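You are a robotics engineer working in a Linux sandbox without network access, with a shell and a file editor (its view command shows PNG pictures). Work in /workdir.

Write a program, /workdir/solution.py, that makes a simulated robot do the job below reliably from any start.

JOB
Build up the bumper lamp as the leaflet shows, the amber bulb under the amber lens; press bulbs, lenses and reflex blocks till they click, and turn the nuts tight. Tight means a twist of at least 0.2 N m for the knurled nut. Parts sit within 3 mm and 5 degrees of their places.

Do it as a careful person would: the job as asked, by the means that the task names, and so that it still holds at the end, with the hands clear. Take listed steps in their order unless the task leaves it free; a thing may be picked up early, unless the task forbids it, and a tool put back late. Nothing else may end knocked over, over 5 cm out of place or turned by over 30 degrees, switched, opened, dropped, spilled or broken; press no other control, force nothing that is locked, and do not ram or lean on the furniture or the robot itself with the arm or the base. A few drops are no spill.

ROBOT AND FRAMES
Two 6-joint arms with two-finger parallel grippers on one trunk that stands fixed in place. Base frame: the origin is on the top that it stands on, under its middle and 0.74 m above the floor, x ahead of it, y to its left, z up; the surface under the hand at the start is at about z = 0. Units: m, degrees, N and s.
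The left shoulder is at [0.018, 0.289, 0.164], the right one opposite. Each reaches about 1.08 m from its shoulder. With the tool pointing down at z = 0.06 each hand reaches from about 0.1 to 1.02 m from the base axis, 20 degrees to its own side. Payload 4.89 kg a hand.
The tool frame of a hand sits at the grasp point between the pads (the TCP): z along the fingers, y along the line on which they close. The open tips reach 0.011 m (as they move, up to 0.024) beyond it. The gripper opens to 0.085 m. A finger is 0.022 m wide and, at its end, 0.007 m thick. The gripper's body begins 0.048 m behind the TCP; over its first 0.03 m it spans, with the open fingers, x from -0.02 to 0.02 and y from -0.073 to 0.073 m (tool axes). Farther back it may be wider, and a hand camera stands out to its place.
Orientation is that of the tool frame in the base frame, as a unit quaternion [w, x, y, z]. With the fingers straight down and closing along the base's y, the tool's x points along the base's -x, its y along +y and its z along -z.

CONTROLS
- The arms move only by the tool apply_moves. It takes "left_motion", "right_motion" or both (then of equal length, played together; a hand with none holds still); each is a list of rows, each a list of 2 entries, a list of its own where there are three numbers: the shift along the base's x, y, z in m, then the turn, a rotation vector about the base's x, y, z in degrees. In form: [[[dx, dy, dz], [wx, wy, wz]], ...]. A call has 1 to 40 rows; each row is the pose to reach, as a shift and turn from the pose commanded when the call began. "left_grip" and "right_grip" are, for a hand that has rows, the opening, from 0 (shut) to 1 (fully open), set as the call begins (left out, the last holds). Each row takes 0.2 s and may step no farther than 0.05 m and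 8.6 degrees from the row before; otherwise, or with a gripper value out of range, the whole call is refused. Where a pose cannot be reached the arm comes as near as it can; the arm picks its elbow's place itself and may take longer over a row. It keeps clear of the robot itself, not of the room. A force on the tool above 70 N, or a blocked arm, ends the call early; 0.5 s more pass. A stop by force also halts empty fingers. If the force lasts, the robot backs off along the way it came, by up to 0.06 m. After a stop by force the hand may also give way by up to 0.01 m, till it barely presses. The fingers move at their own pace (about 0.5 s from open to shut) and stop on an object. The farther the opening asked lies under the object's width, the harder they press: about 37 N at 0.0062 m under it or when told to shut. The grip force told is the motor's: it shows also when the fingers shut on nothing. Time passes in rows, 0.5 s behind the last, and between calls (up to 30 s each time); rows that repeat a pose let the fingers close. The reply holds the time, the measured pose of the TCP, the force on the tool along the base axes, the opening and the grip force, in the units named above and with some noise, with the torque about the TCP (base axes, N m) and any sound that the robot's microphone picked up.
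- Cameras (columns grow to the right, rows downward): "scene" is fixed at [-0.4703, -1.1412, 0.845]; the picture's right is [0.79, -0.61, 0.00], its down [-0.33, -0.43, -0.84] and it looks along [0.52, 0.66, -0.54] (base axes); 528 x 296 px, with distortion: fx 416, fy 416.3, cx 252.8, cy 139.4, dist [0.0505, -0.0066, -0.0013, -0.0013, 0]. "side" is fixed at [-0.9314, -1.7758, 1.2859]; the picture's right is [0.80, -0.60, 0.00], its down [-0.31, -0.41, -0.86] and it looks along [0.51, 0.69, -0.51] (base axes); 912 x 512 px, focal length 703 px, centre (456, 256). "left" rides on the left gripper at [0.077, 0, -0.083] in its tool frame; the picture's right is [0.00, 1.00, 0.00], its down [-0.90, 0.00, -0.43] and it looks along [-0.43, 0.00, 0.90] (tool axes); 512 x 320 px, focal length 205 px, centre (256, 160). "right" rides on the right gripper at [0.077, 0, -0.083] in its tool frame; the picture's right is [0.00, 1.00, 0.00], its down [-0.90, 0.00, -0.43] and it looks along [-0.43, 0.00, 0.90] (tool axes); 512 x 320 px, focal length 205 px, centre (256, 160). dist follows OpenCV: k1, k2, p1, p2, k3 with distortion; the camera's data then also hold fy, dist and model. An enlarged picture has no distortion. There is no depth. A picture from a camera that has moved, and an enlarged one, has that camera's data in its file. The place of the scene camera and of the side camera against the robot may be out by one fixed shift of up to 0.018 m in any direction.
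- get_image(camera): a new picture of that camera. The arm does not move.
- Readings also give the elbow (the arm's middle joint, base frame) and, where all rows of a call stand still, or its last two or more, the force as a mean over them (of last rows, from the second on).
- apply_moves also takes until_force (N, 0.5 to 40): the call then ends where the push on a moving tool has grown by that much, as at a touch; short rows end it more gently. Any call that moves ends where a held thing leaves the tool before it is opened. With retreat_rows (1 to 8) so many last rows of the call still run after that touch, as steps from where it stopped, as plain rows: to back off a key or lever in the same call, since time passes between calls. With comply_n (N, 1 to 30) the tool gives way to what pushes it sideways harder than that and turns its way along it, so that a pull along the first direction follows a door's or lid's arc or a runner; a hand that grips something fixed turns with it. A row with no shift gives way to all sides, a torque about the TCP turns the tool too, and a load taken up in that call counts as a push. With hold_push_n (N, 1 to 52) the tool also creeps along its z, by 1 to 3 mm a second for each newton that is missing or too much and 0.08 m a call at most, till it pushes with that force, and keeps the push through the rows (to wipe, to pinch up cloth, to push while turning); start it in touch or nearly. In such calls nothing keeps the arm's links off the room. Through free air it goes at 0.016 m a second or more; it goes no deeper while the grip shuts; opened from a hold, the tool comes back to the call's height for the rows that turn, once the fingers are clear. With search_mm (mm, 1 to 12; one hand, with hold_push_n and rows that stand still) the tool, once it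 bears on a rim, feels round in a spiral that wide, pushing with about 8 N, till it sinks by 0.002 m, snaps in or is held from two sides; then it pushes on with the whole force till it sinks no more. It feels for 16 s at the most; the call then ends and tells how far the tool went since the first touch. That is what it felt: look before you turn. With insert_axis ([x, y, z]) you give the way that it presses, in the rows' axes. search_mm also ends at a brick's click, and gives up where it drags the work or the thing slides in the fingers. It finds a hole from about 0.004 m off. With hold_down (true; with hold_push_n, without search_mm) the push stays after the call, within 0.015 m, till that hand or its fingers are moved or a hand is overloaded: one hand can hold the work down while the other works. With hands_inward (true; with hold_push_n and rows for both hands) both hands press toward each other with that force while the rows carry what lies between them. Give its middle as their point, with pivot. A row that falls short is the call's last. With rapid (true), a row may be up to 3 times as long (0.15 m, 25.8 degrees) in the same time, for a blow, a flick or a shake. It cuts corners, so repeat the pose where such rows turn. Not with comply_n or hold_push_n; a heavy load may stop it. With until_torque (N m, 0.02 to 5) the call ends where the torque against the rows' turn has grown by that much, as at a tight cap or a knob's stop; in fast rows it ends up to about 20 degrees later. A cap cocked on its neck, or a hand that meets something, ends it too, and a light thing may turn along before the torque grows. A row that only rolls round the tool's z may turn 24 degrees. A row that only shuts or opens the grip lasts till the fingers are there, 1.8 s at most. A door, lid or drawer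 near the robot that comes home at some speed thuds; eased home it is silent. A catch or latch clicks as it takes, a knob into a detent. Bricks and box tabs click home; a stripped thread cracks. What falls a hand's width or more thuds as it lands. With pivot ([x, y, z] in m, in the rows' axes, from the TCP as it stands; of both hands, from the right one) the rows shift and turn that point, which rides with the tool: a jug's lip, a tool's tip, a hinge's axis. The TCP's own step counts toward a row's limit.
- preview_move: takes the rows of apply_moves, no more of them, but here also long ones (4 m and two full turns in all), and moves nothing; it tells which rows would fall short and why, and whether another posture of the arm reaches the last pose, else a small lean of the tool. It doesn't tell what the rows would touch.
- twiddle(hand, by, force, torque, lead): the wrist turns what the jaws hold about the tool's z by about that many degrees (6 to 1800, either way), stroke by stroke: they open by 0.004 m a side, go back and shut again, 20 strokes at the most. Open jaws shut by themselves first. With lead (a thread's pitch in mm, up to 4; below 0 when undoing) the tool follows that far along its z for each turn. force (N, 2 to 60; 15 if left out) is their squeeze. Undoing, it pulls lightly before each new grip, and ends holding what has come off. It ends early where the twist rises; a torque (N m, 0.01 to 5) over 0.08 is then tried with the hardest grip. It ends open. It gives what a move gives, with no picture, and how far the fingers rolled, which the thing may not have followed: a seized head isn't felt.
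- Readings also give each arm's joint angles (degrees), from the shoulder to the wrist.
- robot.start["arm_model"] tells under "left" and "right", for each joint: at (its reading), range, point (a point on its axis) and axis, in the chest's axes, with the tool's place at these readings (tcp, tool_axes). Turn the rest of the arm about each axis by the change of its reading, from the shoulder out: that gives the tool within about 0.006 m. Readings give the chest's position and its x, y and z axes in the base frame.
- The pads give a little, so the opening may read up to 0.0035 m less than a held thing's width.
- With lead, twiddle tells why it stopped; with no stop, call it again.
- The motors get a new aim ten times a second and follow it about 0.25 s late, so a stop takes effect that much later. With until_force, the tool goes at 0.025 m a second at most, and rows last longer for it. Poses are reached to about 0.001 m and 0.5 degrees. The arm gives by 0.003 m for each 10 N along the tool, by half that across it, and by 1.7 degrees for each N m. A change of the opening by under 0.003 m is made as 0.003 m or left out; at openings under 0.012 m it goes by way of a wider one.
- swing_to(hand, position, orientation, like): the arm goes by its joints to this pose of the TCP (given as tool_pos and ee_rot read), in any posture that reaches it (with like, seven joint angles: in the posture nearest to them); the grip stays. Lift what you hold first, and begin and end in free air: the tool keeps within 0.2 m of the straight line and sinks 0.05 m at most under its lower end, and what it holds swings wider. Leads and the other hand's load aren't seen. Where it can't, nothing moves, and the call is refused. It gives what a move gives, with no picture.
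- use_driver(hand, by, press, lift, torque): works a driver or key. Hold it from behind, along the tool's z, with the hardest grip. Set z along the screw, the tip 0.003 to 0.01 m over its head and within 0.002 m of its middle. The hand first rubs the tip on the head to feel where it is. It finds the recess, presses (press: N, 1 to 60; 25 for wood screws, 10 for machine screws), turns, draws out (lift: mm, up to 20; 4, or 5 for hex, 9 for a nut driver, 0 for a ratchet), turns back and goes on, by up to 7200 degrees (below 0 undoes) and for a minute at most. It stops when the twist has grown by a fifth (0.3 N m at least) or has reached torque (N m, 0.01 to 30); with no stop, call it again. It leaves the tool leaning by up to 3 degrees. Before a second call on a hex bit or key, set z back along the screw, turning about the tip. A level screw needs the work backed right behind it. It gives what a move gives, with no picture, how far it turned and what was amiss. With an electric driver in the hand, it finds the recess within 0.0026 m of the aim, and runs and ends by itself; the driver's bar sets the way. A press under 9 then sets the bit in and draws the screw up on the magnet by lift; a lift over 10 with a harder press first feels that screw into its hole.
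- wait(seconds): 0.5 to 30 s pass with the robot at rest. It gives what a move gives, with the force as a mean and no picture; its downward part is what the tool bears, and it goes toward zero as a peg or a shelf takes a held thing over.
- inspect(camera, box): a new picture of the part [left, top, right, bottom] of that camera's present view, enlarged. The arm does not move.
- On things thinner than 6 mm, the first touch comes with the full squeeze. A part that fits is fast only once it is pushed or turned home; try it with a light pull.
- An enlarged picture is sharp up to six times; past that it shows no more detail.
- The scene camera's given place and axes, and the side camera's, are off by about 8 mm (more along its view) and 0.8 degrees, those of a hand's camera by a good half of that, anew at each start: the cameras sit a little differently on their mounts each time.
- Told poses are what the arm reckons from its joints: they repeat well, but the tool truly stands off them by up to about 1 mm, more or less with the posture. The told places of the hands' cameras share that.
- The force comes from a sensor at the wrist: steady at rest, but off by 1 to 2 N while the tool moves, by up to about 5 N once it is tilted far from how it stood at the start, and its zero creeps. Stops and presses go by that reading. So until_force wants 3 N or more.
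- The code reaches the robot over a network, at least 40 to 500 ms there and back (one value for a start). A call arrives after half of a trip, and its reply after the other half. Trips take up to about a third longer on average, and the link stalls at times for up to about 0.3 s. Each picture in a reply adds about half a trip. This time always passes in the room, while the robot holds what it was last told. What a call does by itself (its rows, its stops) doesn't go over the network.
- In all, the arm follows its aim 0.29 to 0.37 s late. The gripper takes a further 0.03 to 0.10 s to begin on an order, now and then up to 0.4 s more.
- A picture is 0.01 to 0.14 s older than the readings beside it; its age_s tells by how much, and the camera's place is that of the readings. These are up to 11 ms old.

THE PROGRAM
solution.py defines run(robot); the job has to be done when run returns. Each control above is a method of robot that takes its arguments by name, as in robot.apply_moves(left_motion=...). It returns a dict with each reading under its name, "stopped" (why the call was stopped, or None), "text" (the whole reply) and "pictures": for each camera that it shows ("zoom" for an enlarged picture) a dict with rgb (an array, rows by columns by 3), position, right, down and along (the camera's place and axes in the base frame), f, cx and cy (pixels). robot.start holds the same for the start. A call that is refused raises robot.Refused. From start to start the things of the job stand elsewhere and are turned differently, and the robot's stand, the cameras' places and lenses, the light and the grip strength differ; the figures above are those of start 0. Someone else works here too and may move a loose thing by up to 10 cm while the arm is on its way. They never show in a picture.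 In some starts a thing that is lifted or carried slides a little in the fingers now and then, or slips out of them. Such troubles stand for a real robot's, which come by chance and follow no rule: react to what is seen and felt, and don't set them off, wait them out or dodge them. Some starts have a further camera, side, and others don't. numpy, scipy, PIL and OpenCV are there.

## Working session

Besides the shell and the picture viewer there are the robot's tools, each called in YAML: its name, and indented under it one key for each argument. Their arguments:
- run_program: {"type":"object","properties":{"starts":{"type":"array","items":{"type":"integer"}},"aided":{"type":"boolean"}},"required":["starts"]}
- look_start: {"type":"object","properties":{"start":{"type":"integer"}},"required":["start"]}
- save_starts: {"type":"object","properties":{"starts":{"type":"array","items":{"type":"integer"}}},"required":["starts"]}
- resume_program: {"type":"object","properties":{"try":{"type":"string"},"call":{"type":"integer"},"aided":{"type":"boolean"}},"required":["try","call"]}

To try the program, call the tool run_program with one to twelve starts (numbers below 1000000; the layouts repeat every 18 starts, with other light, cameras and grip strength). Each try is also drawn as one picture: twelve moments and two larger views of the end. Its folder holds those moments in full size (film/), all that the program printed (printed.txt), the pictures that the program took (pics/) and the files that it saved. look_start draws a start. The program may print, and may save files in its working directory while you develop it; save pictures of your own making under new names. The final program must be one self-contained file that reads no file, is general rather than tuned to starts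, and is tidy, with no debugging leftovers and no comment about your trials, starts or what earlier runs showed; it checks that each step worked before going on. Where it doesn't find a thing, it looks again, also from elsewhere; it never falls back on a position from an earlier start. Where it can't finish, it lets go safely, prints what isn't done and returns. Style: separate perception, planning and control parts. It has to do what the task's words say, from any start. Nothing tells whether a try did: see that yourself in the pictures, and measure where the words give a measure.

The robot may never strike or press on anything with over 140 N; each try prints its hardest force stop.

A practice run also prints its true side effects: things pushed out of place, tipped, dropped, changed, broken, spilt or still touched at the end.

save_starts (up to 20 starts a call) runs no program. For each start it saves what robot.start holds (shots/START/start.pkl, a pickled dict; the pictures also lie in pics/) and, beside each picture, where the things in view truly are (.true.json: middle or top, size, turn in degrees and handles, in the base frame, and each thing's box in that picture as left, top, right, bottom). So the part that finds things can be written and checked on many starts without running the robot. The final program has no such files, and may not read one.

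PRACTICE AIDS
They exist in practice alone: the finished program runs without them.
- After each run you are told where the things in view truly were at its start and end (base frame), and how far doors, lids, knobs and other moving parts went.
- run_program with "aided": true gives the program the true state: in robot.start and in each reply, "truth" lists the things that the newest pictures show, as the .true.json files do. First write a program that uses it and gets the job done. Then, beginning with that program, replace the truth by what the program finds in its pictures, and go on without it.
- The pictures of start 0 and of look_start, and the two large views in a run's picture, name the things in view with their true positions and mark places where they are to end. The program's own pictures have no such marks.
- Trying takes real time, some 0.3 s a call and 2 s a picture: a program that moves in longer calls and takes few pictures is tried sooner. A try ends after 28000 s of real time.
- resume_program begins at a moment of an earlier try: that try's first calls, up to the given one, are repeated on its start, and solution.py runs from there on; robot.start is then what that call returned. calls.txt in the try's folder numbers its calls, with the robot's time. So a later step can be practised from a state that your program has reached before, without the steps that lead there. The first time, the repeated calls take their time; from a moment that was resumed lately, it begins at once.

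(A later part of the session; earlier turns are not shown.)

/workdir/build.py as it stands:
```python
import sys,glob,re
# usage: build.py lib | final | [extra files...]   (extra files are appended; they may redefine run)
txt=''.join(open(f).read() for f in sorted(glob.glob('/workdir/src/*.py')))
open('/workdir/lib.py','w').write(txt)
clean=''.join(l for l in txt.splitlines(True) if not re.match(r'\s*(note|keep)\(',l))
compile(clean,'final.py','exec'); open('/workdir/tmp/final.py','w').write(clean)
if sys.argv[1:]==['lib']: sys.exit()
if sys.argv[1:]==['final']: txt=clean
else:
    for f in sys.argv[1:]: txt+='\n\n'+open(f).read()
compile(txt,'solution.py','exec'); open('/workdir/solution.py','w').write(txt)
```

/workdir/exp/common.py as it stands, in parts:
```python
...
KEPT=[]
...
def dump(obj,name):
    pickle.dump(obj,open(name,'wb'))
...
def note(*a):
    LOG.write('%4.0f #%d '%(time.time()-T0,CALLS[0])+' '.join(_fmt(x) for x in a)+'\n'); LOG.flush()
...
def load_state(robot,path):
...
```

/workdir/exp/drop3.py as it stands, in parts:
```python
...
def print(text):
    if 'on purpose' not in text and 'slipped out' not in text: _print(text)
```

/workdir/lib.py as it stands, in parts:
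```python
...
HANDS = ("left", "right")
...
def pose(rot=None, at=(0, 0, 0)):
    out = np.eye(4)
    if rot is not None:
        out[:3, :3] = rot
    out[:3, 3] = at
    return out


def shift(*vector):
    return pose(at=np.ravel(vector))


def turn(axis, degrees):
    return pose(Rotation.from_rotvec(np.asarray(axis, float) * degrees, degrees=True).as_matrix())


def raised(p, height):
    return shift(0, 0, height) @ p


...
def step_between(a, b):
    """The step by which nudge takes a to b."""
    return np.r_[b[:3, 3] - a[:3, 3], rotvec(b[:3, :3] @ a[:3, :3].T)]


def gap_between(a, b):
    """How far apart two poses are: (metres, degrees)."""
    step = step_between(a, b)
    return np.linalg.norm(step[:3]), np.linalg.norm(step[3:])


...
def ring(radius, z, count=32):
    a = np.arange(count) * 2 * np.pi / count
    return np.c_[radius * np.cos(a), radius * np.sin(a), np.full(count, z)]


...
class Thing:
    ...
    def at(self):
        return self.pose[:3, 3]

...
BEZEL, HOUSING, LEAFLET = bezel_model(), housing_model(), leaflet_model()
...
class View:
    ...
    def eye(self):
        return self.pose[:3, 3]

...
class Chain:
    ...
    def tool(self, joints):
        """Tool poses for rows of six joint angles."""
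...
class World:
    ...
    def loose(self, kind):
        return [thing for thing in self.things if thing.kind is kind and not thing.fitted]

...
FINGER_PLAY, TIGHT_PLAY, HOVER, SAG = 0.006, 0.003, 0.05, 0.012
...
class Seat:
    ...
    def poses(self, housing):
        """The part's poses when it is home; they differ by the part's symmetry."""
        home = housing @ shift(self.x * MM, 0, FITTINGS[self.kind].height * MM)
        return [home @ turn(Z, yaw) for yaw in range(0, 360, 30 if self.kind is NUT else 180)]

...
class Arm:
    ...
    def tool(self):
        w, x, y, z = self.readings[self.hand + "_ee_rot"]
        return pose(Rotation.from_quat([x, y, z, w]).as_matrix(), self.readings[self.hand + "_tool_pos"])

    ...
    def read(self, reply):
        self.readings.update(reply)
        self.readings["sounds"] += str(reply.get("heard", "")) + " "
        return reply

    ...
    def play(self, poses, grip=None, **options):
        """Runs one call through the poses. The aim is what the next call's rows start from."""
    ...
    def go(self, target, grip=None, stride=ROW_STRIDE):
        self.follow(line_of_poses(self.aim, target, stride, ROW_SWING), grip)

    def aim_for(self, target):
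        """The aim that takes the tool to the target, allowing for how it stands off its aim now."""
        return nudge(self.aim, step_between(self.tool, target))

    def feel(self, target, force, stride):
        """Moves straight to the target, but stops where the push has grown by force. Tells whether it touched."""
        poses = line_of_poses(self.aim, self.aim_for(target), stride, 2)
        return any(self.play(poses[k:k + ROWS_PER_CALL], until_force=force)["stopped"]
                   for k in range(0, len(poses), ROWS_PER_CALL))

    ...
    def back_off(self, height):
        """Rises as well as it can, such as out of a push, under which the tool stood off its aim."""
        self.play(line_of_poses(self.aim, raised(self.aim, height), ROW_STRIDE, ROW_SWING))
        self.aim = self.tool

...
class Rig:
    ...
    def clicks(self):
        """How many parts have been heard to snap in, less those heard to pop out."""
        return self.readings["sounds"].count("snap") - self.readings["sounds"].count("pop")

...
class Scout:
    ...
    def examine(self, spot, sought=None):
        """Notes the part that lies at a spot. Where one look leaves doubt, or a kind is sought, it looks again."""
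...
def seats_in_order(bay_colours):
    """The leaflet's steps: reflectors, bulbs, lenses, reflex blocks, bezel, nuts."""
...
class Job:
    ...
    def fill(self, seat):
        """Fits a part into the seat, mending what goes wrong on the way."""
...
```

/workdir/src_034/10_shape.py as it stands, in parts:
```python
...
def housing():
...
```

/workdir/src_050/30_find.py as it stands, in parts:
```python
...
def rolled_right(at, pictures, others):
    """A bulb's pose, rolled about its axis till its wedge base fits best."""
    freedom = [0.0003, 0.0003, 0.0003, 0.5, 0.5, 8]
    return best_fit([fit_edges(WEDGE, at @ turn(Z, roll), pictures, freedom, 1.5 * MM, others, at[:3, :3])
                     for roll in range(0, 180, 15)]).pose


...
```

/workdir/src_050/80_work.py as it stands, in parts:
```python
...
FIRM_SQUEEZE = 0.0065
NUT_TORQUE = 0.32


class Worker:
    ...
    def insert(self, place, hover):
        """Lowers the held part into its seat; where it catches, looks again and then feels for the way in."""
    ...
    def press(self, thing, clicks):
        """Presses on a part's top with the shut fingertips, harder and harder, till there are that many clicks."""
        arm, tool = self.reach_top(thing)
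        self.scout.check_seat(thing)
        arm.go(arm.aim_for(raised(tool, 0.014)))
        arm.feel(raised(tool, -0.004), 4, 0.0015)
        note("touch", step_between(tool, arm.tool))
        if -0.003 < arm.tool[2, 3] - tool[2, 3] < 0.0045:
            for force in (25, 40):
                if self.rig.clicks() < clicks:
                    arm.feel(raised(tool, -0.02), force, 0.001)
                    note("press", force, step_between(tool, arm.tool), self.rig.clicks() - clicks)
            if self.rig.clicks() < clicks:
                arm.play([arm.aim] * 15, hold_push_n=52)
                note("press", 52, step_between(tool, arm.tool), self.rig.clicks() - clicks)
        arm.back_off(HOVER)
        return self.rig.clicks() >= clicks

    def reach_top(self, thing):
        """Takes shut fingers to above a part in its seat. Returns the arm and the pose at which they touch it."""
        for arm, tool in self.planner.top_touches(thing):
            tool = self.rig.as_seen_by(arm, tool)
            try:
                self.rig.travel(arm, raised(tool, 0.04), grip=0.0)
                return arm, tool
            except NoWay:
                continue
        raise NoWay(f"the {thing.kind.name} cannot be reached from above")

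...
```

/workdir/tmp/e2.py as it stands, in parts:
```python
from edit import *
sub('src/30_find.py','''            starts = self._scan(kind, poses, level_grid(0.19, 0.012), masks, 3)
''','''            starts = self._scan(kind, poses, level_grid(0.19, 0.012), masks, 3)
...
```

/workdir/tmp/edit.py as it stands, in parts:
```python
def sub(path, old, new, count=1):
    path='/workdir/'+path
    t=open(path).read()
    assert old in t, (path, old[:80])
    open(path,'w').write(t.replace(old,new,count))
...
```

```bash
cd /workdir; cat > tmp/e3.py <<'E'
from edit import *
s=open('/workdir/src/80_work.py').read()
a=s.index('        if -0.003 < arm.tool[2, 3] - tool[2, 3] < 0.0045:'); b=s.index('    def reach_top(')
s=s[:a]+'''        top = arm.tool[2, 3] - tool[2, 3]
        for force, step in PUSHES if -0.003 < top < 0.0045 else []:
            if self.rig.clicks() < clicks:
                self.push(arm, shift(step + top * Z) @ tool, force)
                note("press", force, step_between(tool, arm.tool), self.rig.clicks() - clicks)
        arm.back_off(HOVER)
        return self.rig.clicks() >= clicks

    @staticmethod
    def push(arm, touch, force):
        """One push straight down from the pose at which the fingertips touch. Each push shifts them a little."""
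        if gap_between(arm.tool, touch)[0] > 0.0005:
            arm.back_off(touch[2, 3] + 0.004 - arm.aim[2, 3])
            arm.go(arm.aim_for(raised(touch, 0.002)))
        if force <= 40:
            arm.feel(raised(touch, -0.02), force, 0.001)
        else:
            arm.play([arm.aim] * 15, hold_push_n=force)

'''+s[b:]
s=s.replace('''NUT_TORQUE = 0.32
''','''NUT_TORQUE = 0.32
PUSHES = [(force, 0 * Z) for force in (25, 40, 52)] + [(52, step) for step in ring(0.002, 0, 3)]  # N, off the middle
''')
open('/workdir/src/80_work.py','w').write(s)
sub('src/30_find.py','''    """A bulb's pose, rolled about its axis till its wedge base fits best."""
''','''    """A bulb's pose, rolled about its axis till its wedge base fits best, or as a socket holds it upright."""
    if at[2, 2] > 0.97:
        slot = next(thing.pose[:3, 0] for thing in others if thing.kind is HOUSING) @ at[:3, :3]
        return at @ turn(Z, (np.degrees(np.arctan2(slot[1], slot[0])) + 90) % 180 - 90)
''')
E
cd tmp; python3 e3.py; cd ..; cat > exp/press1.py <<'E'
def run(robot):
    rig=load_state(robot,'/workdir/runs/051_start725/state_145.pkl')
    try:
        for arm in rig.arms: arm.aim=arm.tool
        job=Job(rig); w=rig.world; rig.working=rig.arms[1]
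        seat=seats_in_order(w.bay_colours)[3]
        thing=min(w.loose(CLEAR_BULB),key=lambda t:np.linalg.norm(t.at-[.125,.222,0]))
        thing.pose=seat.poses(w.housing.pose)[0]
        print(job.worker.press(thing,rig.clicks()+1))
    finally: dump(KEPT,'kept.pkl')
E
python3 build.py exp/common.py exp/press1.py; grep -E "^#1(5[89]|6[0-4]) " runs/051_start725/replies.txt; ls runs/051_start725/*.pkl | head -20 | tr '\n' ' '
```

```text
#158 apply_moves {'right_motion': 1}
#159 apply_moves {'right_motion': 14, 'until_force': 10}
#160 apply_moves {'right_motion': 1, 'right_grip': 0.32941176470588235}
#161 apply_moves {'right_motion': 2}
#162 apply_moves {'right_motion': 10, 'right_grip': 0.0}
#163 inspect {'camera': 'right', 'box': [183, 118, 327, 208]}
#164 apply_moves {'right_motion': 1}
runs/051_start725/kept.pkl runs/051_start725/state_111.pkl runs/051_start725/state_145.pkl runs/051_start725/state_288.pkl runs/051_start725/state_317.pkl runs/051_start725/state_339.pkl runs/051_start725/state_384.pkl runs/051_start725/state_424.pkl runs/051_start725/state_466.pkl runs/051_start725/state_489.pkl runs/051_start725/state_528.pkl runs/051_start725/state_544.pkl runs/051_start725/state_562.pkl runs/051_start725/state_593.pkl runs/051_start725/state_74.pkl runs/051_start725/state_94.pkl 
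```

resume_program:
  try: "051_start725"
  call: 161

```text
start 725: the program ran to its end; ended at 393 s after 9 calls; force stops 0; side effects: none; picture: runs/052_start725/film.png
truly, at the start (base frame, m): chrome reflector middle [0.099, -0.044, 0.01], turned -68.0 degrees; chrome reflector middle [0.435, 0.284, 0.01], turned 27.0 degrees; chrome reflector middle [0.387, 0.148, 0.01], turned -85.0 degrees; lamp bezel middle [0.384, -0.127, 0.017], turned 103.0 degrees; amber bulb middle [0.408, 0.357, 0.01], turned -99.0 degrees; clear bulb middle [0.125, 0.222, 0.01], turned 129.0 degrees; clear bulb middle [0.231, 0.283, 0.01], turned 150.0 degrees; amber lamp lens middle [0.227, -0.411, 0.022], turned 38.0 degrees; red lamp lens middle [0.39, -0.458, 0.022], turned -174.0 degrees; white lamp lens middle [0.292, -0.599, 0.022], turned 81.0 degrees; red reflex block middle [0.2, -0.561, 0.013], turned -38.0 degrees; red reflex block middle [0.345, -0.332, 0.013], turned 98.0 degrees; knurled nut middle [0.127, -0.154, 0.008], turned 175.0 degrees; knurled nut middle [0.261, -0.516, 0.008], turned -171.0 degrees; leaflet middle [0.614, -0.022, 0.133], turned -89.0 degrees; bezel rest middle [0.364, -0.1, 0.006], turned -90.0 degrees
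truly, at the end (base frame, m): chrome reflector middle [0.251, -0.037, 0.034], turned -90.0 degrees; chrome reflector middle [0.251, -0.1, 0.034], turned -90.0 degrees; chrome reflector middle [0.251, -0.164, 0.034], turned 90.0 degrees; lamp bezel middle [0.384, -0.127, 0.017], turned 103.0 degrees; amber bulb middle [0.408, 0.357, 0.01], turned -99.0 degrees; clear bulb middle [0.25, -0.164, 0.049], turned 90.0 degrees; clear bulb middle [0.231, 0.283, 0.01], turned 150.0 degrees; amber lamp lens middle [0.227, -0.411, 0.022], turned 38.0 degrees; red lamp lens middle [0.39, -0.458, 0.022], turned -174.0 degrees; white lamp lens middle [0.292, -0.599, 0.022], turned 81.0 degrees; red reflex block middle [0.2, -0.561, 0.013], turned -38.0 degrees; red reflex block middle [0.345, -0.332, 0.013], turned 98.0 degrees; knurled nut middle [0.127, -0.154, 0.008], turned 175.0 degrees; knurled nut middle [0.261, -0.516, 0.008], turned -171.0 degrees; bezel rest middle [0.364, -0.1, 0.006], turned -90.0 degrees; leaflet middle [0.614, -0.022, 0.133], turned -89.0 degrees
True
```

```bash
cd /workdir; cat runs/052_start725/log.txt; grep -E "^#" runs/052_start725/replies.txt; grep -o "stopped: [^|]*\|heard: [^|]*" runs/052_start725/replies.txt | cut -c1-250; grep -A1 -E "^#16[5-8] " runs/051_start725/replies.txt | grep -o "stopped: [^|]*" | cut -c1-300
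```

```text
 242 #147 seated 0.8649 0.8462 [0.1 -0.1 1.5 -0.7 1.2 -0.4]
 245 #149 touch [0.2 0.1 0.7 0.2 0.1 0.2]
 249 #150 press 25 [0.6 1.3 0.7 0.1 -0.3 0.2] -1
 255 #153 press 40 [1.0 1.5 -0.5 -0.1 -0.1 0.3] 0
#146 apply_moves {'right_motion': 17, 'right_grip': 0.0}
#147 inspect {'camera': 'right', 'box': [181, 116, 326, 207]}
#148 apply_moves {'right_motion': 1}
#149 apply_moves {'right_motion': 13, 'until_force': 4}
#150 apply_moves {'right_motion': 21, 'until_force': 25}
#151 apply_moves {'right_motion': 1}
#152 apply_moves {'right_motion': 1}
#153 apply_moves {'right_motion': 24, 'until_force': 40}
#154 apply_moves {'right_motion': 2}
heard: snap 
```

```bash
cd /workdir; cat > exp/press2.py <<'E'
def run(robot):
    rig=load_state(robot,'/workdir/runs/051_start725/state_145.pkl')
    try:
        for arm in rig.arms: arm.aim=arm.tool
        job=Job(rig); w=rig.world; rig.working=rig.arms[1]
        seats=seats_in_order(w.bay_colours); seat=seats[3]
        thing=min(w.loose(CLEAR_BULB),key=lambda t:np.linalg.norm(t.at-[.125,.222,0]))
        w.things.remove(thing)
        job.scout.examine(seat.poses(w.housing.pose)[0][:3,3],CLEAR_BULB)
        job.fill(seat)
        thing=[t for t in w.things if t.fitted and t.kind is CLEAR_BULB][0]
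        print(job.worker.press(thing,rig.clicks()+1),rig.readings['sounds'].split())
    finally: dump(KEPT,'kept.pkl')
E
python3 build.py exp/common.py exp/press2.py
```

```text
(no output)
```

resume_program:
  try: "051_start725"
  call: 161

```text
start 725: the program ran to its end; ended at 521 s after 59 calls; force stops 1, the hardest at 70 N; side effects: none; picture: runs/053_start725/film.png
truly, at the start (base frame, m): chrome reflector middle [0.099, -0.044, 0.01], turned -68.0 degrees; chrome reflector middle [0.435, 0.284, 0.01], turned 27.0 degrees; chrome reflector middle [0.387, 0.148, 0.01], turned -85.0 degrees; lamp bezel middle [0.384, -0.127, 0.017], turned 103.0 degrees; amber bulb middle [0.408, 0.357, 0.01], turned -99.0 degrees; clear bulb middle [0.125, 0.222, 0.01], turned 129.0 degrees; clear bulb middle [0.231, 0.283, 0.01], turned 150.0 degrees; amber lamp lens middle [0.227, -0.411, 0.022], turned 38.0 degrees; red lamp lens middle [0.39, -0.458, 0.022], turned -174.0 degrees; white lamp lens middle [0.292, -0.599, 0.022], turned 81.0 degrees; red reflex block middle [0.2, -0.561, 0.013], turned -38.0 degrees; red reflex block middle [0.345, -0.332, 0.013], turned 98.0 degrees; knurled nut middle [0.127, -0.154, 0.008], turned 175.0 degrees; knurled nut middle [0.261, -0.516, 0.008], turned -171.0 degrees; leaflet middle [0.614, -0.022, 0.133], turned -89.0 degrees; bezel rest middle [0.364, -0.1, 0.006], turned -90.0 degrees
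truly, at the end (base frame, m): chrome reflector middle [0.251, -0.037, 0.034], turned -90.0 degrees; chrome reflector middle [0.251, -0.1, 0.034], turned -90.0 degrees; chrome reflector middle [0.251, -0.164, 0.034], turned 90.0 degrees; lamp bezel middle [0.384, -0.127, 0.017], turned 103.0 degrees; amber bulb middle [0.408, 0.357, 0.01], turned -99.0 degrees; clear bulb middle [0.25, -0.164, 0.049], turned -90.0 degrees; clear bulb middle [0.231, 0.283, 0.01], turned 150.0 degrees; amber lamp lens middle [0.227, -0.411, 0.022], turned 38.0 degrees; red lamp lens middle [0.39, -0.458, 0.022], turned -174.0 degrees; white lamp lens middle [0.292, -0.599, 0.022], turned 81.0 degrees; red reflex block middle [0.2, -0.561, 0.013], turned -38.0 degrees; red reflex block middle [0.345, -0.332, 0.013], turned 98.0 degrees; knurled nut middle [0.127, -0.154, 0.008], turned 175.0 degrees; knurled nut middle [0.261, -0.516, 0.008], turned -171.0 degrees; bezel rest middle [0.364, -0.1, 0.006], turned -90.0 degrees; leaflet middle [0.614, -0.022, 0.133], turned -89.0 degrees
False ['snap']
```

```bash
cd /workdir; cut -c1-160 runs/053_start725/log.txt;  grep -A1 "hold_push" runs/053_start725/replies.txt | grep -o "right_mean force: [^|]*"
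```

```text
   2 #147 spot [0.2497 -0.165 0.04996] None
   2 #147 cross 1 None
   5 #149 spot [0.2497 -0.165 0.04996] None
   5 #149 cross 2 None
  11 #152 spot [0.2497 -0.165 0.04996] None
  11 #152 cross 3 None
  40 #152 fallen (clear bulb 0.8499 0.8447 [250.2 -163.8 50.9 -0.0 0.8 136.7])
  40 #152 ADD clear bulb [250.2 -163.8 50.9 -0.0 0.8 136.7] [-0.004729 0.01046 0.9999] None
  40 #152 ===== clear bulb -64
  41 #152 leg clear bulb (right True 0.348 0.006 [1.0 0.0 28.8 -0.0 -180.0 -0.0] [249.7 -165.0 51.5 -0.1 0.1 -90.2])
  62 #157 refit clear bulb 0.8112 1 [0.4 -0.4 1.1 0.8 0.9 -52.5]
  62 #157 joint 0.7929 0.9372 [-0.1 0.4 -0.7 -0.1 -0.0 1.0]
  62 #157 leg clear bulb (right True 0.3472 0.006 [1.0 0.0 28.8 180.0 0.0 -0.0] [249.7 -165.0 51.5 -0.1 0.1 -90.2])
  69 #162 refit clear bulb 0.8021 1 [-0.4 0.9 0.1 -0.3 -1.6 1.9]
  70 #162 joint 0.7694 1 [0.2 0.1 0.2 -0.1 0.1 0.1]
  71 #164 down False [-0.1 0.1 0.1 0.4 -0.1 -0.1]
  73 #165 shut 0.0199 0.02
  74 #166 leg clear bulb (right True 0.1677 0.006 [1.0 0.0 28.8 180.0 0.0 -0.0] [249.7 -165.0 51.5 -0.1 0.1 -90.2])
  81 #169 in hand 0.8956 0.6436 [-0.9 0.5 -0.1 0.3 -0.0 -2.0]
  87 #172 pushed [0.2 -0.4 1.5 -0.4 0.3 0.3] [-0.5 -0.4 0.9]
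  88 #173 pushed [0.0 -0.2 1.4 -0.3 -0.0 -0.2] [-2.6 -4.3 10.4]
  95 #178 seated 0.944 0.8556 [0.5 0.4 1.3 0.4 -0.9 -0.3]
  98 #180 touch [0.1 -0.2 0.5 0.1 -0.0 -0.2]
 101 #181 press 25 [0.4 0.7 0.6 -0.1 -0.5 0.3] -1
 106 #184 press 40 [2.3 1.4 -0.6 -0.0 -0.2 -0.4] 0
 107 #185 STATE None
 108 #187 seated 0.9427 0.85 [0.6 0.2 0.7 0.3 -0.8 -0.3]
 111 #189 touch [0.0 -0.0 -0.6 -0.2 -0.2 0.3]
 113 #190 press 25 [0.3 0.2 -0.6 -0.2 -0.1 0.3] -1
 117 #191 press 40 [-0.1 0.7 -0.7 0.2 0.0 -0.3] -1
 122 #194 press 52 [0.7 0.2 -1.0 -0.1 -0.1 0.2] -1
 128 #197 press 52 [1.0 0.2 -1.0 0.1 0.1 0.2] -1
 133 #200 press 52 [0.5 0.5 -1.0 -0.3 -0.6 -0.3] -1
 139 #203 press 52 [0.5 0.1 -1.0 0.3 -0.4 0.0] -1
right_mean force: [-8.54, -5.65, 44.69] 
right_mean force: [-13.41, -5.79, 51.17] 
right_mean force: [-7.78, -9.9, 50.42] 
right_mean force: [-3.75, -5.33, 50.84] 
```

```bash
cd /workdir; awk '/^#181 /{p=1} p' runs/053_start725/replies.txt | sed -E 's/(left_[a-z_ ]+|right_ee_rot|right_joint angles|right_elbow|right joints[^:]*|chest position|right_ft_torque|right_opening|right_finger_force): (\[[^]]*\]|[-0-9.]+) \| //g; s/chest axes: [^|]*//' | cut -c1-330 | head -50
```

```text
#181 apply_moves {'right_motion': 21, 'until_force': 25}
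   time_s: 478.1 | right_tool_pos: [0.2502, -0.163, 0.0948] | right_force: [-1.0, -0.4, 3.5] | | head pan, tilt: [-18.7, 66.3] | stopped in row 12 (right hand): the force on the tool changed by as much as was asked; the commanded pose now lies on the row's line, as far along as the tool got
#182 apply_moves {'right_motion': 1}
   time_s: 479.0 | right_tool_pos: [0.2496, -0.1641, 0.0984] | right_force: [-0.4, 0.1, 0.0] | | head pan, tilt: [-18.7, 66.3]
#183 apply_moves {'right_motion': 1}
   time_s: 479.9 | right_tool_pos: [0.2498, -0.1629, 0.0967] | right_force: [-0.4, 0.1, 0.4] | | head pan, tilt: [-18.7, 66.3]
#184 apply_moves {'right_motion': 23, 'until_force': 40}
   time_s: 483.9 | right_tool_pos: [0.2521, -0.1623, 0.0936] | right_force: [-0.7, -0.2, 1.1] | | head pan, tilt: [-18.7, 66.3] | heard: snap | stops so far: 1, the hardest at 70 N | stopped in row 17 (right hand): the force on the tool passed its limit at 70 N (the readings are from after the stop); the commanded pose is now th
#185 apply_moves {'right_motion': 2}
   time_s: 485.0 | right_tool_pos: [0.2518, -0.1623, 0.1436] | right_force: [-0.5, 0.4, -0.4] | | head pan, tilt: [-18.7, 66.3] | stops so far: 1, the hardest at 70 N
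#186 apply_moves {'right_motion': 1, 'right_grip': 0.0}
   time_s: 486.0 | right_tool_pos: [0.2501, -0.1639, 0.1346] | right_force: [-0.2, 0.3, 0.4] | | head pan, tilt: [-18.7, 66.3] | stops so far: 1, the hardest at 70 N
#187 inspect {'camera': 'right', 'box': [182, 117, 327, 208]}
#188 apply_moves {'right_motion': 1}
   time_s: 487.1 | right_tool_pos: [0.2497, -0.1638, 0.1082] | right_force: [-0.1, -0.1, 0.1] | | head pan, tilt: [-18.7, 66.3] | stops so far: 1, the hardest at 70 N
#189 apply_moves {'right_motion': 13, 'until_force': 4}
   time_s: 490.2 | right_tool_pos: [0.2498, -0.1637, 0.0936] | right_force: [-0.4, -0.1, 0.8] | | head pan, tilt: [-18.7, 66.3] | stops so far: 1, the hardest at 70 N | stopped in row 13 (right hand): the force on the tool changed by as much as was asked; the commanded pose now lies on the row's line, as far along as the tool go
#190 apply_moves {'right_motion': 21, 'until_force': 25}
   time_s: 492.9 | right_tool_pos: [0.2501, -0.1635, 0.0936] | right_force: [-0.4, 0.4, 2.2] | | head pan, tilt: [-18.7, 66.3] | stops so far: 1, the hardest at 70 N | stopped in row 11 (right hand): the force on the tool changed by as much as was asked; the commanded pose now lies on the row's line, as far along as the tool got
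#191 apply_moves {'right_motion': 21, 'until_force': 40}
   time_s: 497.0 | right_tool_pos: [0.2497, -0.163, 0.0935] | right_force: [0.4, -0.3, 2.3] | | head pan, tilt: [-18.7, 66.3] | stops so far: 1, the hardest at 70 N | stopped in row 17 (right hand): the force on the tool changed by as much as was asked; the commanded pose now lies on the row's line, as far along as the tool got
#192 apply_moves {'right_motion': 1}
   time_s: 497.9 | right_tool_pos: [0.2493, -0.1622, 0.0974] | right_force: [-0.3, 0.1, -0.1] | | head pan, tilt: [-18.7, 66.3] | stops so far: 1, the hardest at 70 N
#193 apply_moves {'right_motion': 1}
   time_s: 498.8 | right_tool_pos: [0.2502, -0.1636, 0.0958] | right_force: [-0.4, 0.4, 0.0] | | head pan, tilt: [-18.7, 66.3] | stops so far: 1, the hardest at 70 N
#194 apply_moves {'right_motion': 15, 'hold_push_n': 52}
   time_s: 502.6 | right_tool_pos: [0.2505, -0.1635, 0.0932] | right_force: [-9.5, -6.6, 51.4] | right_mean force: [-8.54, -5.65, 44.69] | | head pan, tilt: [-18.7, 66.3] | stops so far: 1, the hardest at 70 N
#195 apply_moves {'right_motion': 1}
   time_s: 503.5 | right_tool_pos: [0.2504, -0.1635, 0.0933] | right_force: [-7.2, -5.1, 40.3] | | head pan, tilt: [-18.7, 66.3] | stops so far: 1, the hardest at 70 N
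#196 apply_moves {'right_motion': 1}
   time_s: 504.4 | right_tool_pos: [0.2508, -0.1635, 0.0933] | right_force: [-11.7, -4.8, 36.5] | | head pan, tilt: [-18.7, 66.3] | stops so far: 1, the hardest at 70 N
#197 apply_moves {'right_motion': 15, 'hold_push_n': 52}
   time_s: 508.2 | right_tool_pos: [0.2508, -0.1635, 0.0932] | right_force: [-12.9, -5.7, 52.5] | right_mean force: [-13.41, -5.79, 51.17] | | head pan, tilt: [-18.7, 66.3] | stops so far: 1, the hardest at 70 N
#198 apply_moves {'right_motion': 1}
   time_s: 509.1 | right_tool_pos: [0.2509, -0.1637, 0.0933] | right_force: [-12.3, -2.3, 39.1] | | head pan, tilt: [-18.7, 66.3] | stops so far: 1, the hardest at 70 N
#199 apply_moves {'right_motion': 1}
   time_s: 510.1 | right_tool_pos: [0.2503, -0.1633, 0.0933] | right_force: [-4.7, -6.9, 32.1] | | head pan, tilt: [-18.7, 66.3] | stops so far: 1, the hardest at 70 N
#200 apply_moves {'right_motion': 15, 'hold_push_n': 52}
   time_s: 513.8 | right_tool_pos: [0.2503, -0.1632, 0.0932] | right_force: [-7.9, -10.3, 51.5] | right_mean force: [-7.78, -9.9, 50.42] | | head pan, tilt: [-18.7, 66.3] | stops so far: 1, the hardest at 70 N
#201 apply_moves {'right_motion': 1}
   time_s: 514.8 | right_tool_pos: [0.2503, -0.1632, 0.0933] | right_force: [-5.6, -9.2, 40.4] | | head pan, tilt: [-18.7, 66.3] | stops so far: 1, the hardest at 70 N
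#202 apply_moves {'right_motion': 1}
   time_s: 515.7 | right_tool_pos: [0.2503, -0.1637, 0.0933] | right_force: [-2.2, -2.2, 33.0] | | head pan, tilt: [-18.7, 66.3] | stops so far: 1, the hardest at 70 N
#203 apply_moves {'right_motion': 15, 'hold_push_n': 52}
   time_s: 519.4 | right_tool_pos: [0.2503, -0.1636, 0.0932] | right_force: [-3.6, -5.7, 52.0] | right_mean force: [-3.75, -5.33, 50.84] | | head pan, tilt: [-18.7, 66.3] | stops so far: 1, the hardest at 70 N
#204 apply_moves {'right_motion': 2}
   time_s: 520.5 | right_tool_pos: [0.2476, -0.1647, 0.1246] | right_force: [-0.6, 0.0, -0.1] | | head pan, tilt: [-18.7, 66.3] | stops so far: 1, the hardest at 70 N
```

```bash
cd /workdir; python3 - <<'E'
import sys; sys.path.insert(0,'tmp')
from edit import *
sub('src/80_work.py','''        """One push straight down from the pose at which the fingertips touch. Each push shifts them a little."""
        if gap_between(arm.tool, touch)[0] > 0.0005:
            arm.back_off(touch[2, 3] + 0.004 - arm.aim[2, 3])
            arm.go(arm.aim_for(raised(touch, 0.002)))
''','''        """One push straight down from where the fingertips touch. If they have slid from there, they are set anew."""
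        if gap_between(arm.tool, touch)[0] > 0.0006:
            arm.back_off(0.025)
            arm.go(arm.aim_for(raised(touch, 0.008)))
            arm.go(arm.aim_for(raised(touch, 0.002)))
''')
E
cat > exp/press1.py <<'E'
def run(robot):
    rig=load_state(robot,'/workdir/runs/051_start725/state_145.pkl')
    try:
        for arm in rig.arms: arm.aim=arm.tool
        job=Job(rig); w=rig.world; rig.working=rig.arms[1]
        seat=seats_in_order(w.bay_colours)[3]
        thing=min(w.loose(CLEAR_BULB),key=lambda t:np.linalg.norm(t.at-[.125,.222,0]))
        thing.pose=seat.poses(w.housing.pose)[0]
        print(job.worker.press(thing,rig.clicks()+2),rig.readings['sounds'].split())
    finally: dump(KEPT,'kept.pkl')
E
python3 build.py exp/common.py exp/press1.py
```

```text
(no output)
```

resume_program:
  try: "051_start725"
  call: 161

```text
start 725: the program ran to its end; ended at 419 s after 26 calls; force stops 0; side effects: none; picture: runs/054_start725/film.png
truly, at the start (base frame, m): chrome reflector middle [0.099, -0.044, 0.01], turned -68.0 degrees; chrome reflector middle [0.435, 0.284, 0.01], turned 27.0 degrees; chrome reflector middle [0.387, 0.148, 0.01], turned -85.0 degrees; lamp bezel middle [0.384, -0.127, 0.017], turned 103.0 degrees; amber bulb middle [0.408, 0.357, 0.01], turned -99.0 degrees; clear bulb middle [0.125, 0.222, 0.01], turned 129.0 degrees; clear bulb middle [0.231, 0.283, 0.01], turned 150.0 degrees; amber lamp lens middle [0.227, -0.411, 0.022], turned 38.0 degrees; red lamp lens middle [0.39, -0.458, 0.022], turned -174.0 degrees; white lamp lens middle [0.292, -0.599, 0.022], turned 81.0 degrees; red reflex block middle [0.2, -0.561, 0.013], turned -38.0 degrees; red reflex block middle [0.345, -0.332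, 0.013], turned 98.0 degrees; knurled nut middle [0.127, -0.154, 0.008], turned 175.0 degrees; knurled nut middle [0.261, -0.516, 0.008], turned -171.0 degrees; leaflet middle [0.614, -0.022, 0.133], turned -89.0 degrees; bezel rest middle [0.364, -0.1, 0.006], turned -90.0 degrees
truly, at the end (base frame, m): chrome reflector middle [0.251, -0.037, 0.034], turned -90.0 degrees; chrome reflector middle [0.251, -0.1, 0.034], turned -90.0 degrees; chrome reflector middle [0.251, -0.164, 0.034], turned 90.0 degrees; lamp bezel middle [0.384, -0.127, 0.017], turned 103.0 degrees; amber bulb middle [0.408, 0.357, 0.01], turned -99.0 degrees; clear bulb middle [0.25, -0.164, 0.049], turned 90.0 degrees; clear bulb middle [0.231, 0.283, 0.01], turned 150.0 degrees; amber lamp lens middle [0.227, -0.411, 0.022], turned 38.0 degrees; red lamp lens middle [0.39, -0.458, 0.022], turned -174.0 degrees; white lamp lens middle [0.292, -0.599, 0.022], turned 81.0 degrees; red reflex block middle [0.2, -0.561, 0.013], turned -38.0 degrees; red reflex block middle [0.345, -0.332, 0.013], turned 98.0 degrees; knurled nut middle [0.127, -0.154, 0.008], turned 175.0 degrees; knurled nut middle [0.261, -0.516, 0.008], turned -171.0 degrees; bezel rest middle [0.364, -0.1, 0.006], turned -90.0 degrees; leaflet middle [0.614, -0.022, 0.133], turned -89.0 degrees
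False ['snap']
```

```bash
cd /workdir; cut -c1-160 runs/054_start725/log.txt;  grep -o "right_force: [^|]*\|heard.\{6\}" runs/054_start725/replies.txt | tr '\n' ' ' | sed 's/right_force: //g'
```

```text
   4 #147 seated 0.9062 0.8556 [0.1 -0.2 1.8 -0.7 0.7 -0.3]
   7 #149 touch [0.1 0.1 0.7 -0.0 0.0 -0.1]
  10 #150 press 25 [0.7 1.2 0.8 0.2 -0.1 0.0] -2
  17 #154 press 40 [0.9 1.2 -0.4 -0.1 0.2 0.0] -1
  23 #158 press 52 [0.6 -0.3 -1.0 0.1 -0.3 -0.1] -1
  29 #162 press 52 [2.7 0.8 -0.6 -0.3 0.0 -0.1] -1
  35 #166 press 52 [-0.1 1.9 -1.1 0.1 0.1 0.4] -1
  41 #170 press 52 [-0.4 -1.1 -0.7 -0.1 -0.5 -0.1] -1
[-0.2, 0.1, 0.2]  [0.0, 0.0, 0.6]  [-0.3, -0.1, 1.1]  [-0.4, -0.6, 3.3]  [-0.4, -0.2, 0.3]  [-0.2, -0.2, 0.4]  [0.0, 0.1, 0.7]  [0.4, -0.7, 2.3]  heard: snap [-0.2, -0.4, -0.4]  [0.3, 0.0, 0.8]  [0.0, -0.2, 0.3]  [-10.2, -9.3, 51.7]  [0.1, -0.3, 0.3]  [-0.5, -0.5, 0.4]  [0.0, -0.1, 0.5]  [-11.6, -4.6, 53.0]  [0.0, -0.2, 0.0]  [0.0, -0.4, 0.3]  [-0.1, -0.2, 0.8]  [-11.6, -5.2, 50.1]  [0.1, 0.0, 0.3]  [-0.1, 0.0, 0.2]  [0.1, -0.4, 0.7]  [-12.6, -5.9, 51.9]  [0.0, -0.1, 0.1]  
```

```bash
cd /workdir; cat > exp/nocal.py <<'E'
_cf=camera_fix
def camera_fix(pictures,housing):
    s=int(os.getcwd().split('start')[-1]) if 'start' in os.getcwd() else int(pictures[0].told[0,3]*1e4)
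    if pictures[0].hand==BAD[0]: return np.eye(4),housing,0
    return _cf(pictures,housing)
BAD=[None]
_run3=run
def run(robot):
    BAD[0]=HANDS[int(round(robot.start['left_tool_pos'][0]*1e4))%2]; print('bad',BAD[0])
    _run3(robot)
E
python3 build.py lib; python3 tmp/lint.py | grep -v "undefined .* top"; python3 build.py exp/common.py exp/nocal.py
```

```text
2665 lines
```

run_program:
  starts: [735,736,737,738]

```text
start 735: the program ran to its end; ended at 672 s after 219 calls; force stops 1, the hardest at 70 N; side effects: none; picture: runs/055_start735/film.png
truly, at the start (base frame, m): chrome reflector middle [0.103, -0.061, 0.01], turned -131.0 degrees; chrome reflector middle [0.152, -0.229, 0.01], turned -114.0 degrees; chrome reflector middle [0.175, 0.085, 0.01], turned -147.0 degrees; lamp bezel middle [0.349, -0.209, 0.018], turned -90.0 degrees; amber bulb middle [0.38, 0.002, 0.01], turned 127.0 degrees; clear bulb middle [0.223, 0.23, 0.01], turned 68.0 degrees; clear bulb middle [0.372, 0.232, 0.01], turned 28.0 degrees; amber lamp lens middle [0.465, -0.632, 0.022], turned 94.0 degrees; red lamp lens middle [0.199, -0.532, 0.022], turned -134.0 degrees; white lamp lens middle [0.254, -0.762, 0.022], turned -134.0 degrees; red reflex block middle [0.387, -0.542, 0.013], turned -102.0 degrees; red reflex block middle [0.101, -0.704, 0.013], turned -70.0 degrees; knurled nut middle [0.298, -0.662, 0.008], turned -114.0 degrees; knurled nut middle [0.093, -0.639, 0.008], turned 108.0 degrees; leaflet middle [0.569, -0.209, 0.133], turned -79.0 degrees; bezel rest middle [0.349, -0.209, 0.006], turned -90.0 degrees
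truly, at the end (base frame, m): chrome reflector middle [0.105, -0.058, 0.01], turned -132.0 degrees; chrome reflector middle [0.152, -0.229, 0.01], turned -114.0 degrees; chrome reflector middle [0.175, 0.085, 0.01], turned -147.0 degrees; lamp bezel middle [0.349, -0.209, 0.018], turned -90.0 degrees; amber bulb middle [0.38, 0.002, 0.01], turned 127.0 degrees; clear bulb middle [0.223, 0.23, 0.01], turned 68.0 degrees; clear bulb middle [0.372, 0.232, 0.01], turned 28.0 degrees; amber lamp lens middle [0.465, -0.632, 0.022], turned 94.0 degrees; red lamp lens middle [0.199, -0.532, 0.022], turned -134.0 degrees; white lamp lens middle [0.254, -0.762, 0.022], turned -134.0 degrees; red reflex block middle [0.387, -0.542, 0.013], turned -102.0 degrees; red reflex block middle [0.101, -0.704, 0.013], turned -70.0 degrees; knurled nut middle [0.298, -0.662, 0.008], turned -114.0 degrees; knurled nut middle [0.093, -0.639, 0.008], turned 108.0 degrees
bad left
The left camera could not be calibrated and is not used.
While fitting the reflector: the right hand lost what it held.
While fitting the reflector: the reflector slipped out of the fingers.
While fitting the reflector: the reflector was not gripped as planned.
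While fitting the reflector: the right hand lost what it held.
While fitting the reflector: the reflector slipped out of the fingers.
While fitting the reflector: the reflector was not gripped as planned.
While fitting the reflector: the right hand lost what it held.
While fitting the reflector: the reflector slipped out of the fingers.
While fitting the reflector: the reflector was not gripped as planned.
While fitting the reflector: the right hand lost what it held.
While fitting the reflector: the reflector slipped out of the fingers.
While fitting the reflector: the reflector was not gripped as planned.
Stopped: the reflector could not be fitted. Not fitted: reflector, reflector, reflector, clear bulb, clear bulb, amber bulb, white lens, red lens, amber lens, reflex block, reflex block, bezel, nut, nut.

start 736: the program ran to its end; ended at 1714 s after 539 calls; force stops 0; side effects: none; picture: runs/055_start736/film.png
truly, at the start (base frame, m): chrome reflector middle [0.258, 0.351, 0.01], turned 95.0 degrees; chrome reflector middle [0.409, 0.391, 0.01], turned -137.0 degrees; chrome reflector middle [0.069, 0.253, 0.01], turned -90.0 degrees; lamp bezel middle [0.357, 0.015, 0.018], turned 75.0 degrees; amber bulb middle [0.138, 0.204, 0.01], turned -27.0 degrees; clear bulb middle [0.146, 0.058, 0.01], turned 107.0 degrees; clear bulb middle [0.326, 0.296, 0.012], turned -34.0 degrees; amber lamp lens middle [0.353, -0.453, 0.022], turned 2.0 degrees; red lamp lens middle [0.374, -0.286, 0.022], turned 172.0 degrees; white lamp lens middle [0.01, -0.168, 0.022], turned -30.0 degrees; red reflex block middle [0.097, -0.202, 0.013], turned 69.0 degrees; red reflex block middle [0.174, -0.221, 0.013], turned -60.0 degrees; knurled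 nut middle [0.14, -0.02, 0.008], turned 32.0 degrees; knurled nut middle [0.322, -0.2, 0.008], turned 33.0 degrees; leaflet middle [0.591, 0.011, 0.133], turned -82.0 degrees; bulb stand middle [0.32, 0.382, 0.008], turned -90.0 degrees
truly, at the end (base frame, m): chrome reflector middle [0.25, 0.05, 0.034], turned 90.0 degrees; chrome reflector middle [0.25, 0.114, 0.034], turned 90.0 degrees; chrome reflector middle [0.25, -0.014, 0.034], turned 90.0 degrees; lamp bezel middle [0.25, 0.049, 0.036], turned -90.0 degrees; amber bulb middle [0.25, 0.114, 0.049], turned -91.0 degrees; clear bulb middle [0.25, -0.014, 0.049], turned -92.0 degrees; clear bulb middle [0.25, 0.05, 0.049], turned 89.0 degrees; amber lamp lens middle [0.25, 0.114, 0.051], turned -90.0 degrees; red lamp lens middle [0.25, 0.05, 0.051], turned -90.0 degrees; white lamp lens middle [0.25, -0.014, 0.051], turned 90.0 degrees; red reflex block middle [0.25, -0.059, 0.037], turned 89.0 degrees; red reflex block middle [0.25, 0.159, 0.037], turned -90.0 degrees; knurled nut middle [0.25, -0.1, 0.05], turned 87.0 degrees; knurled nut middle [0.25, 0.2, 0.049], turned 23.0 degrees
bad left
The left camera could not be calibrated and is not used.
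While fitting the reflex block: the reflex block was not gripped as planned.
The lamp is built up.

start 737: the program ran to its end; ended at 1496 s after 539 calls; force stops 0; side effects: none; picture: runs/055_start737/film.png
truly, at the start (base frame, m): chrome reflector middle [0.215, 0.163, 0.01], turned -131.0 degrees; chrome reflector middle [0.386, 0.374, 0.01], turned 20.0 degrees; chrome reflector middle [0.056, 0.293, 0.01], turned 101.0 degrees; lamp bezel middle [0.399, -0.112, 0.018], turned -85.0 degrees; amber bulb middle [0.494, 0.125, 0.01], turned 117.0 degrees; clear bulb middle [0.31, 0.056, 0.01], turned 142.0 degrees; clear bulb middle [0.114, 0.186, 0.01], turned 0.0 degrees; amber lamp lens middle [0.398, -0.552, 0.022], turned 159.0 degrees; red lamp lens middle [0.263, -0.339, 0.022], turned 14.0 degrees; white lamp lens middle [0.056, -0.167, 0.022], turned 27.0 degrees; red reflex block middle [0.423, -0.358, 0.013], turned 45.0 degrees; red reflex block middle [0.227, -0.594, 0.013], turned 4.0 degrees; knurled nut middle [0.374, -0.416, 0.008], turned -16.0 degrees; knurled nut middle [0.268, -0.426, 0.008], turned 84.0 degrees; leaflet middle [0.611, -0.179, 0.133], turned -93.0 degrees; parts box middle [0.645, -0.62, 0.05], turned -86.0 degrees
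truly, at the end (base frame, m): chrome reflector middle [0.25, -0.163, 0.034], turned 90.0 degrees; chrome reflector middle [0.25, -0.1, 0.034], turned 90.0 degrees; chrome reflector middle [0.25, -0.035, 0.034], turned 90.0 degrees; lamp bezel middle [0.249, -0.1, 0.036], turned -90.0 degrees; amber bulb middle [0.25, -0.036, 0.049], turned 90.0 degrees; clear bulb middle [0.25, -0.164, 0.049], turned 89.0 degrees; clear bulb middle [0.25, -0.1, 0.049], turned 90.0 degrees; amber lamp lens middle [0.25, -0.036, 0.051], turned -90.0 degrees; red lamp lens middle [0.25, -0.1, 0.051], turned -90.0 degrees; white lamp lens middle [0.25, -0.164, 0.051], turned -90.0 degrees; red reflex block middle [0.25, -0.209, 0.037], turned -90.0 degrees; red reflex block middle [0.25, 0.009, 0.037], turned 89.0 degrees; knurled nut middle [0.25, 0.05, 0.049], turned 88.0 degrees; knurled nut middle [0.25, -0.25, 0.05], turned -14.0 degrees
bad right
The right camera could not be calibrated and is not used.
While fitting the reflector: the reflector is not where it was.
The lamp is built up.

start 738: the program ran to its end; ended at 1147 s after 456 calls; force stops 0; side effects: none; picture: runs/055_start738/film.png
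truly, at the start (base frame, m): chrome reflector middle [0.157, 0.263, 0.01], turned -166.0 degrees; chrome reflector middle [0.08, 0.103, 0.01], turned -142.0 degrees; chrome reflector middle [0.413, 0.12, 0.01], turned 53.0 degrees; lamp bezel middle [0.402, -0.132, 0.015], turned 93.0 degrees; amber bulb middle [0.123, 0.023, 0.01], turned -84.0 degrees; clear bulb middle [0.092, -0.191, 0.01], turned 85.0 degrees; clear bulb middle [0.396, 0.294, 0.01], turned -18.0 degrees; amber lamp lens middle [0.261, -0.672, 0.022], turned 151.0 degrees; red lamp lens middle [0.451, -0.424, 0.022], turned 88.0 degrees; white lamp lens middle [0.089, -0.272, 0.022], turned -62.0 degrees; red reflex block middle [0.493, -0.612, 0.013], turned 158.0 degrees; red reflex block middle [0.062, -0.575, 0.013], turned -34.0 degrees; knurled nut middle [0.29, -0.399, 0.008], turned 87.0 degrees; knurled nut middle [0.262, -0.556, 0.008], turned 104.0 degrees; leaflet middle [0.607, -0.153, 0.133], turned -87.0 degrees; parts box middle [0.645, -0.67, 0.05], turned -86.0 degrees
truly, at the end (base frame, m): chrome reflector middle [0.25, -0.087, 0.034], turned -90.0 degrees; chrome reflector middle [0.25, -0.213, 0.034], turned 90.0 degrees; chrome reflector middle [0.25, -0.15, 0.034], turned -90.0 degrees; lamp bezel middle [0.402, -0.132, 0.015], turned 93.0 degrees; amber bulb middle [0.25, -0.086, 0.049], turned 90.0 degrees; clear bulb middle [0.25, -0.214, 0.049], turned 90.0 degrees; clear bulb middle [0.25, -0.15, 0.049], turned 90.0 degrees; amber lamp lens middle [0.261, -0.672, 0.022], turned 151.0 degrees; red lamp lens middle [0.25, -0.15, 0.051], turned 90.0 degrees; white lamp lens middle [0.25, -0.214, 0.051], turned -91.0 degrees; red reflex block middle [0.493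, -0.612, 0.013], turned 158.0 degrees; red reflex block middle [0.062, -0.575, 0.013], turned -34.0 degrees; knurled nut middle [0.29, -0.399, 0.008], turned 87.0 degrees; knurled nut middle [0.262, -0.556, 0.008], turned 104.0 degrees
bad right
The right camera could not be calibrated and is not used.
Stopped: the amber lens could not be found. Not fitted: amber lens, reflex block, reflex block, bezel, nut, nut.
```

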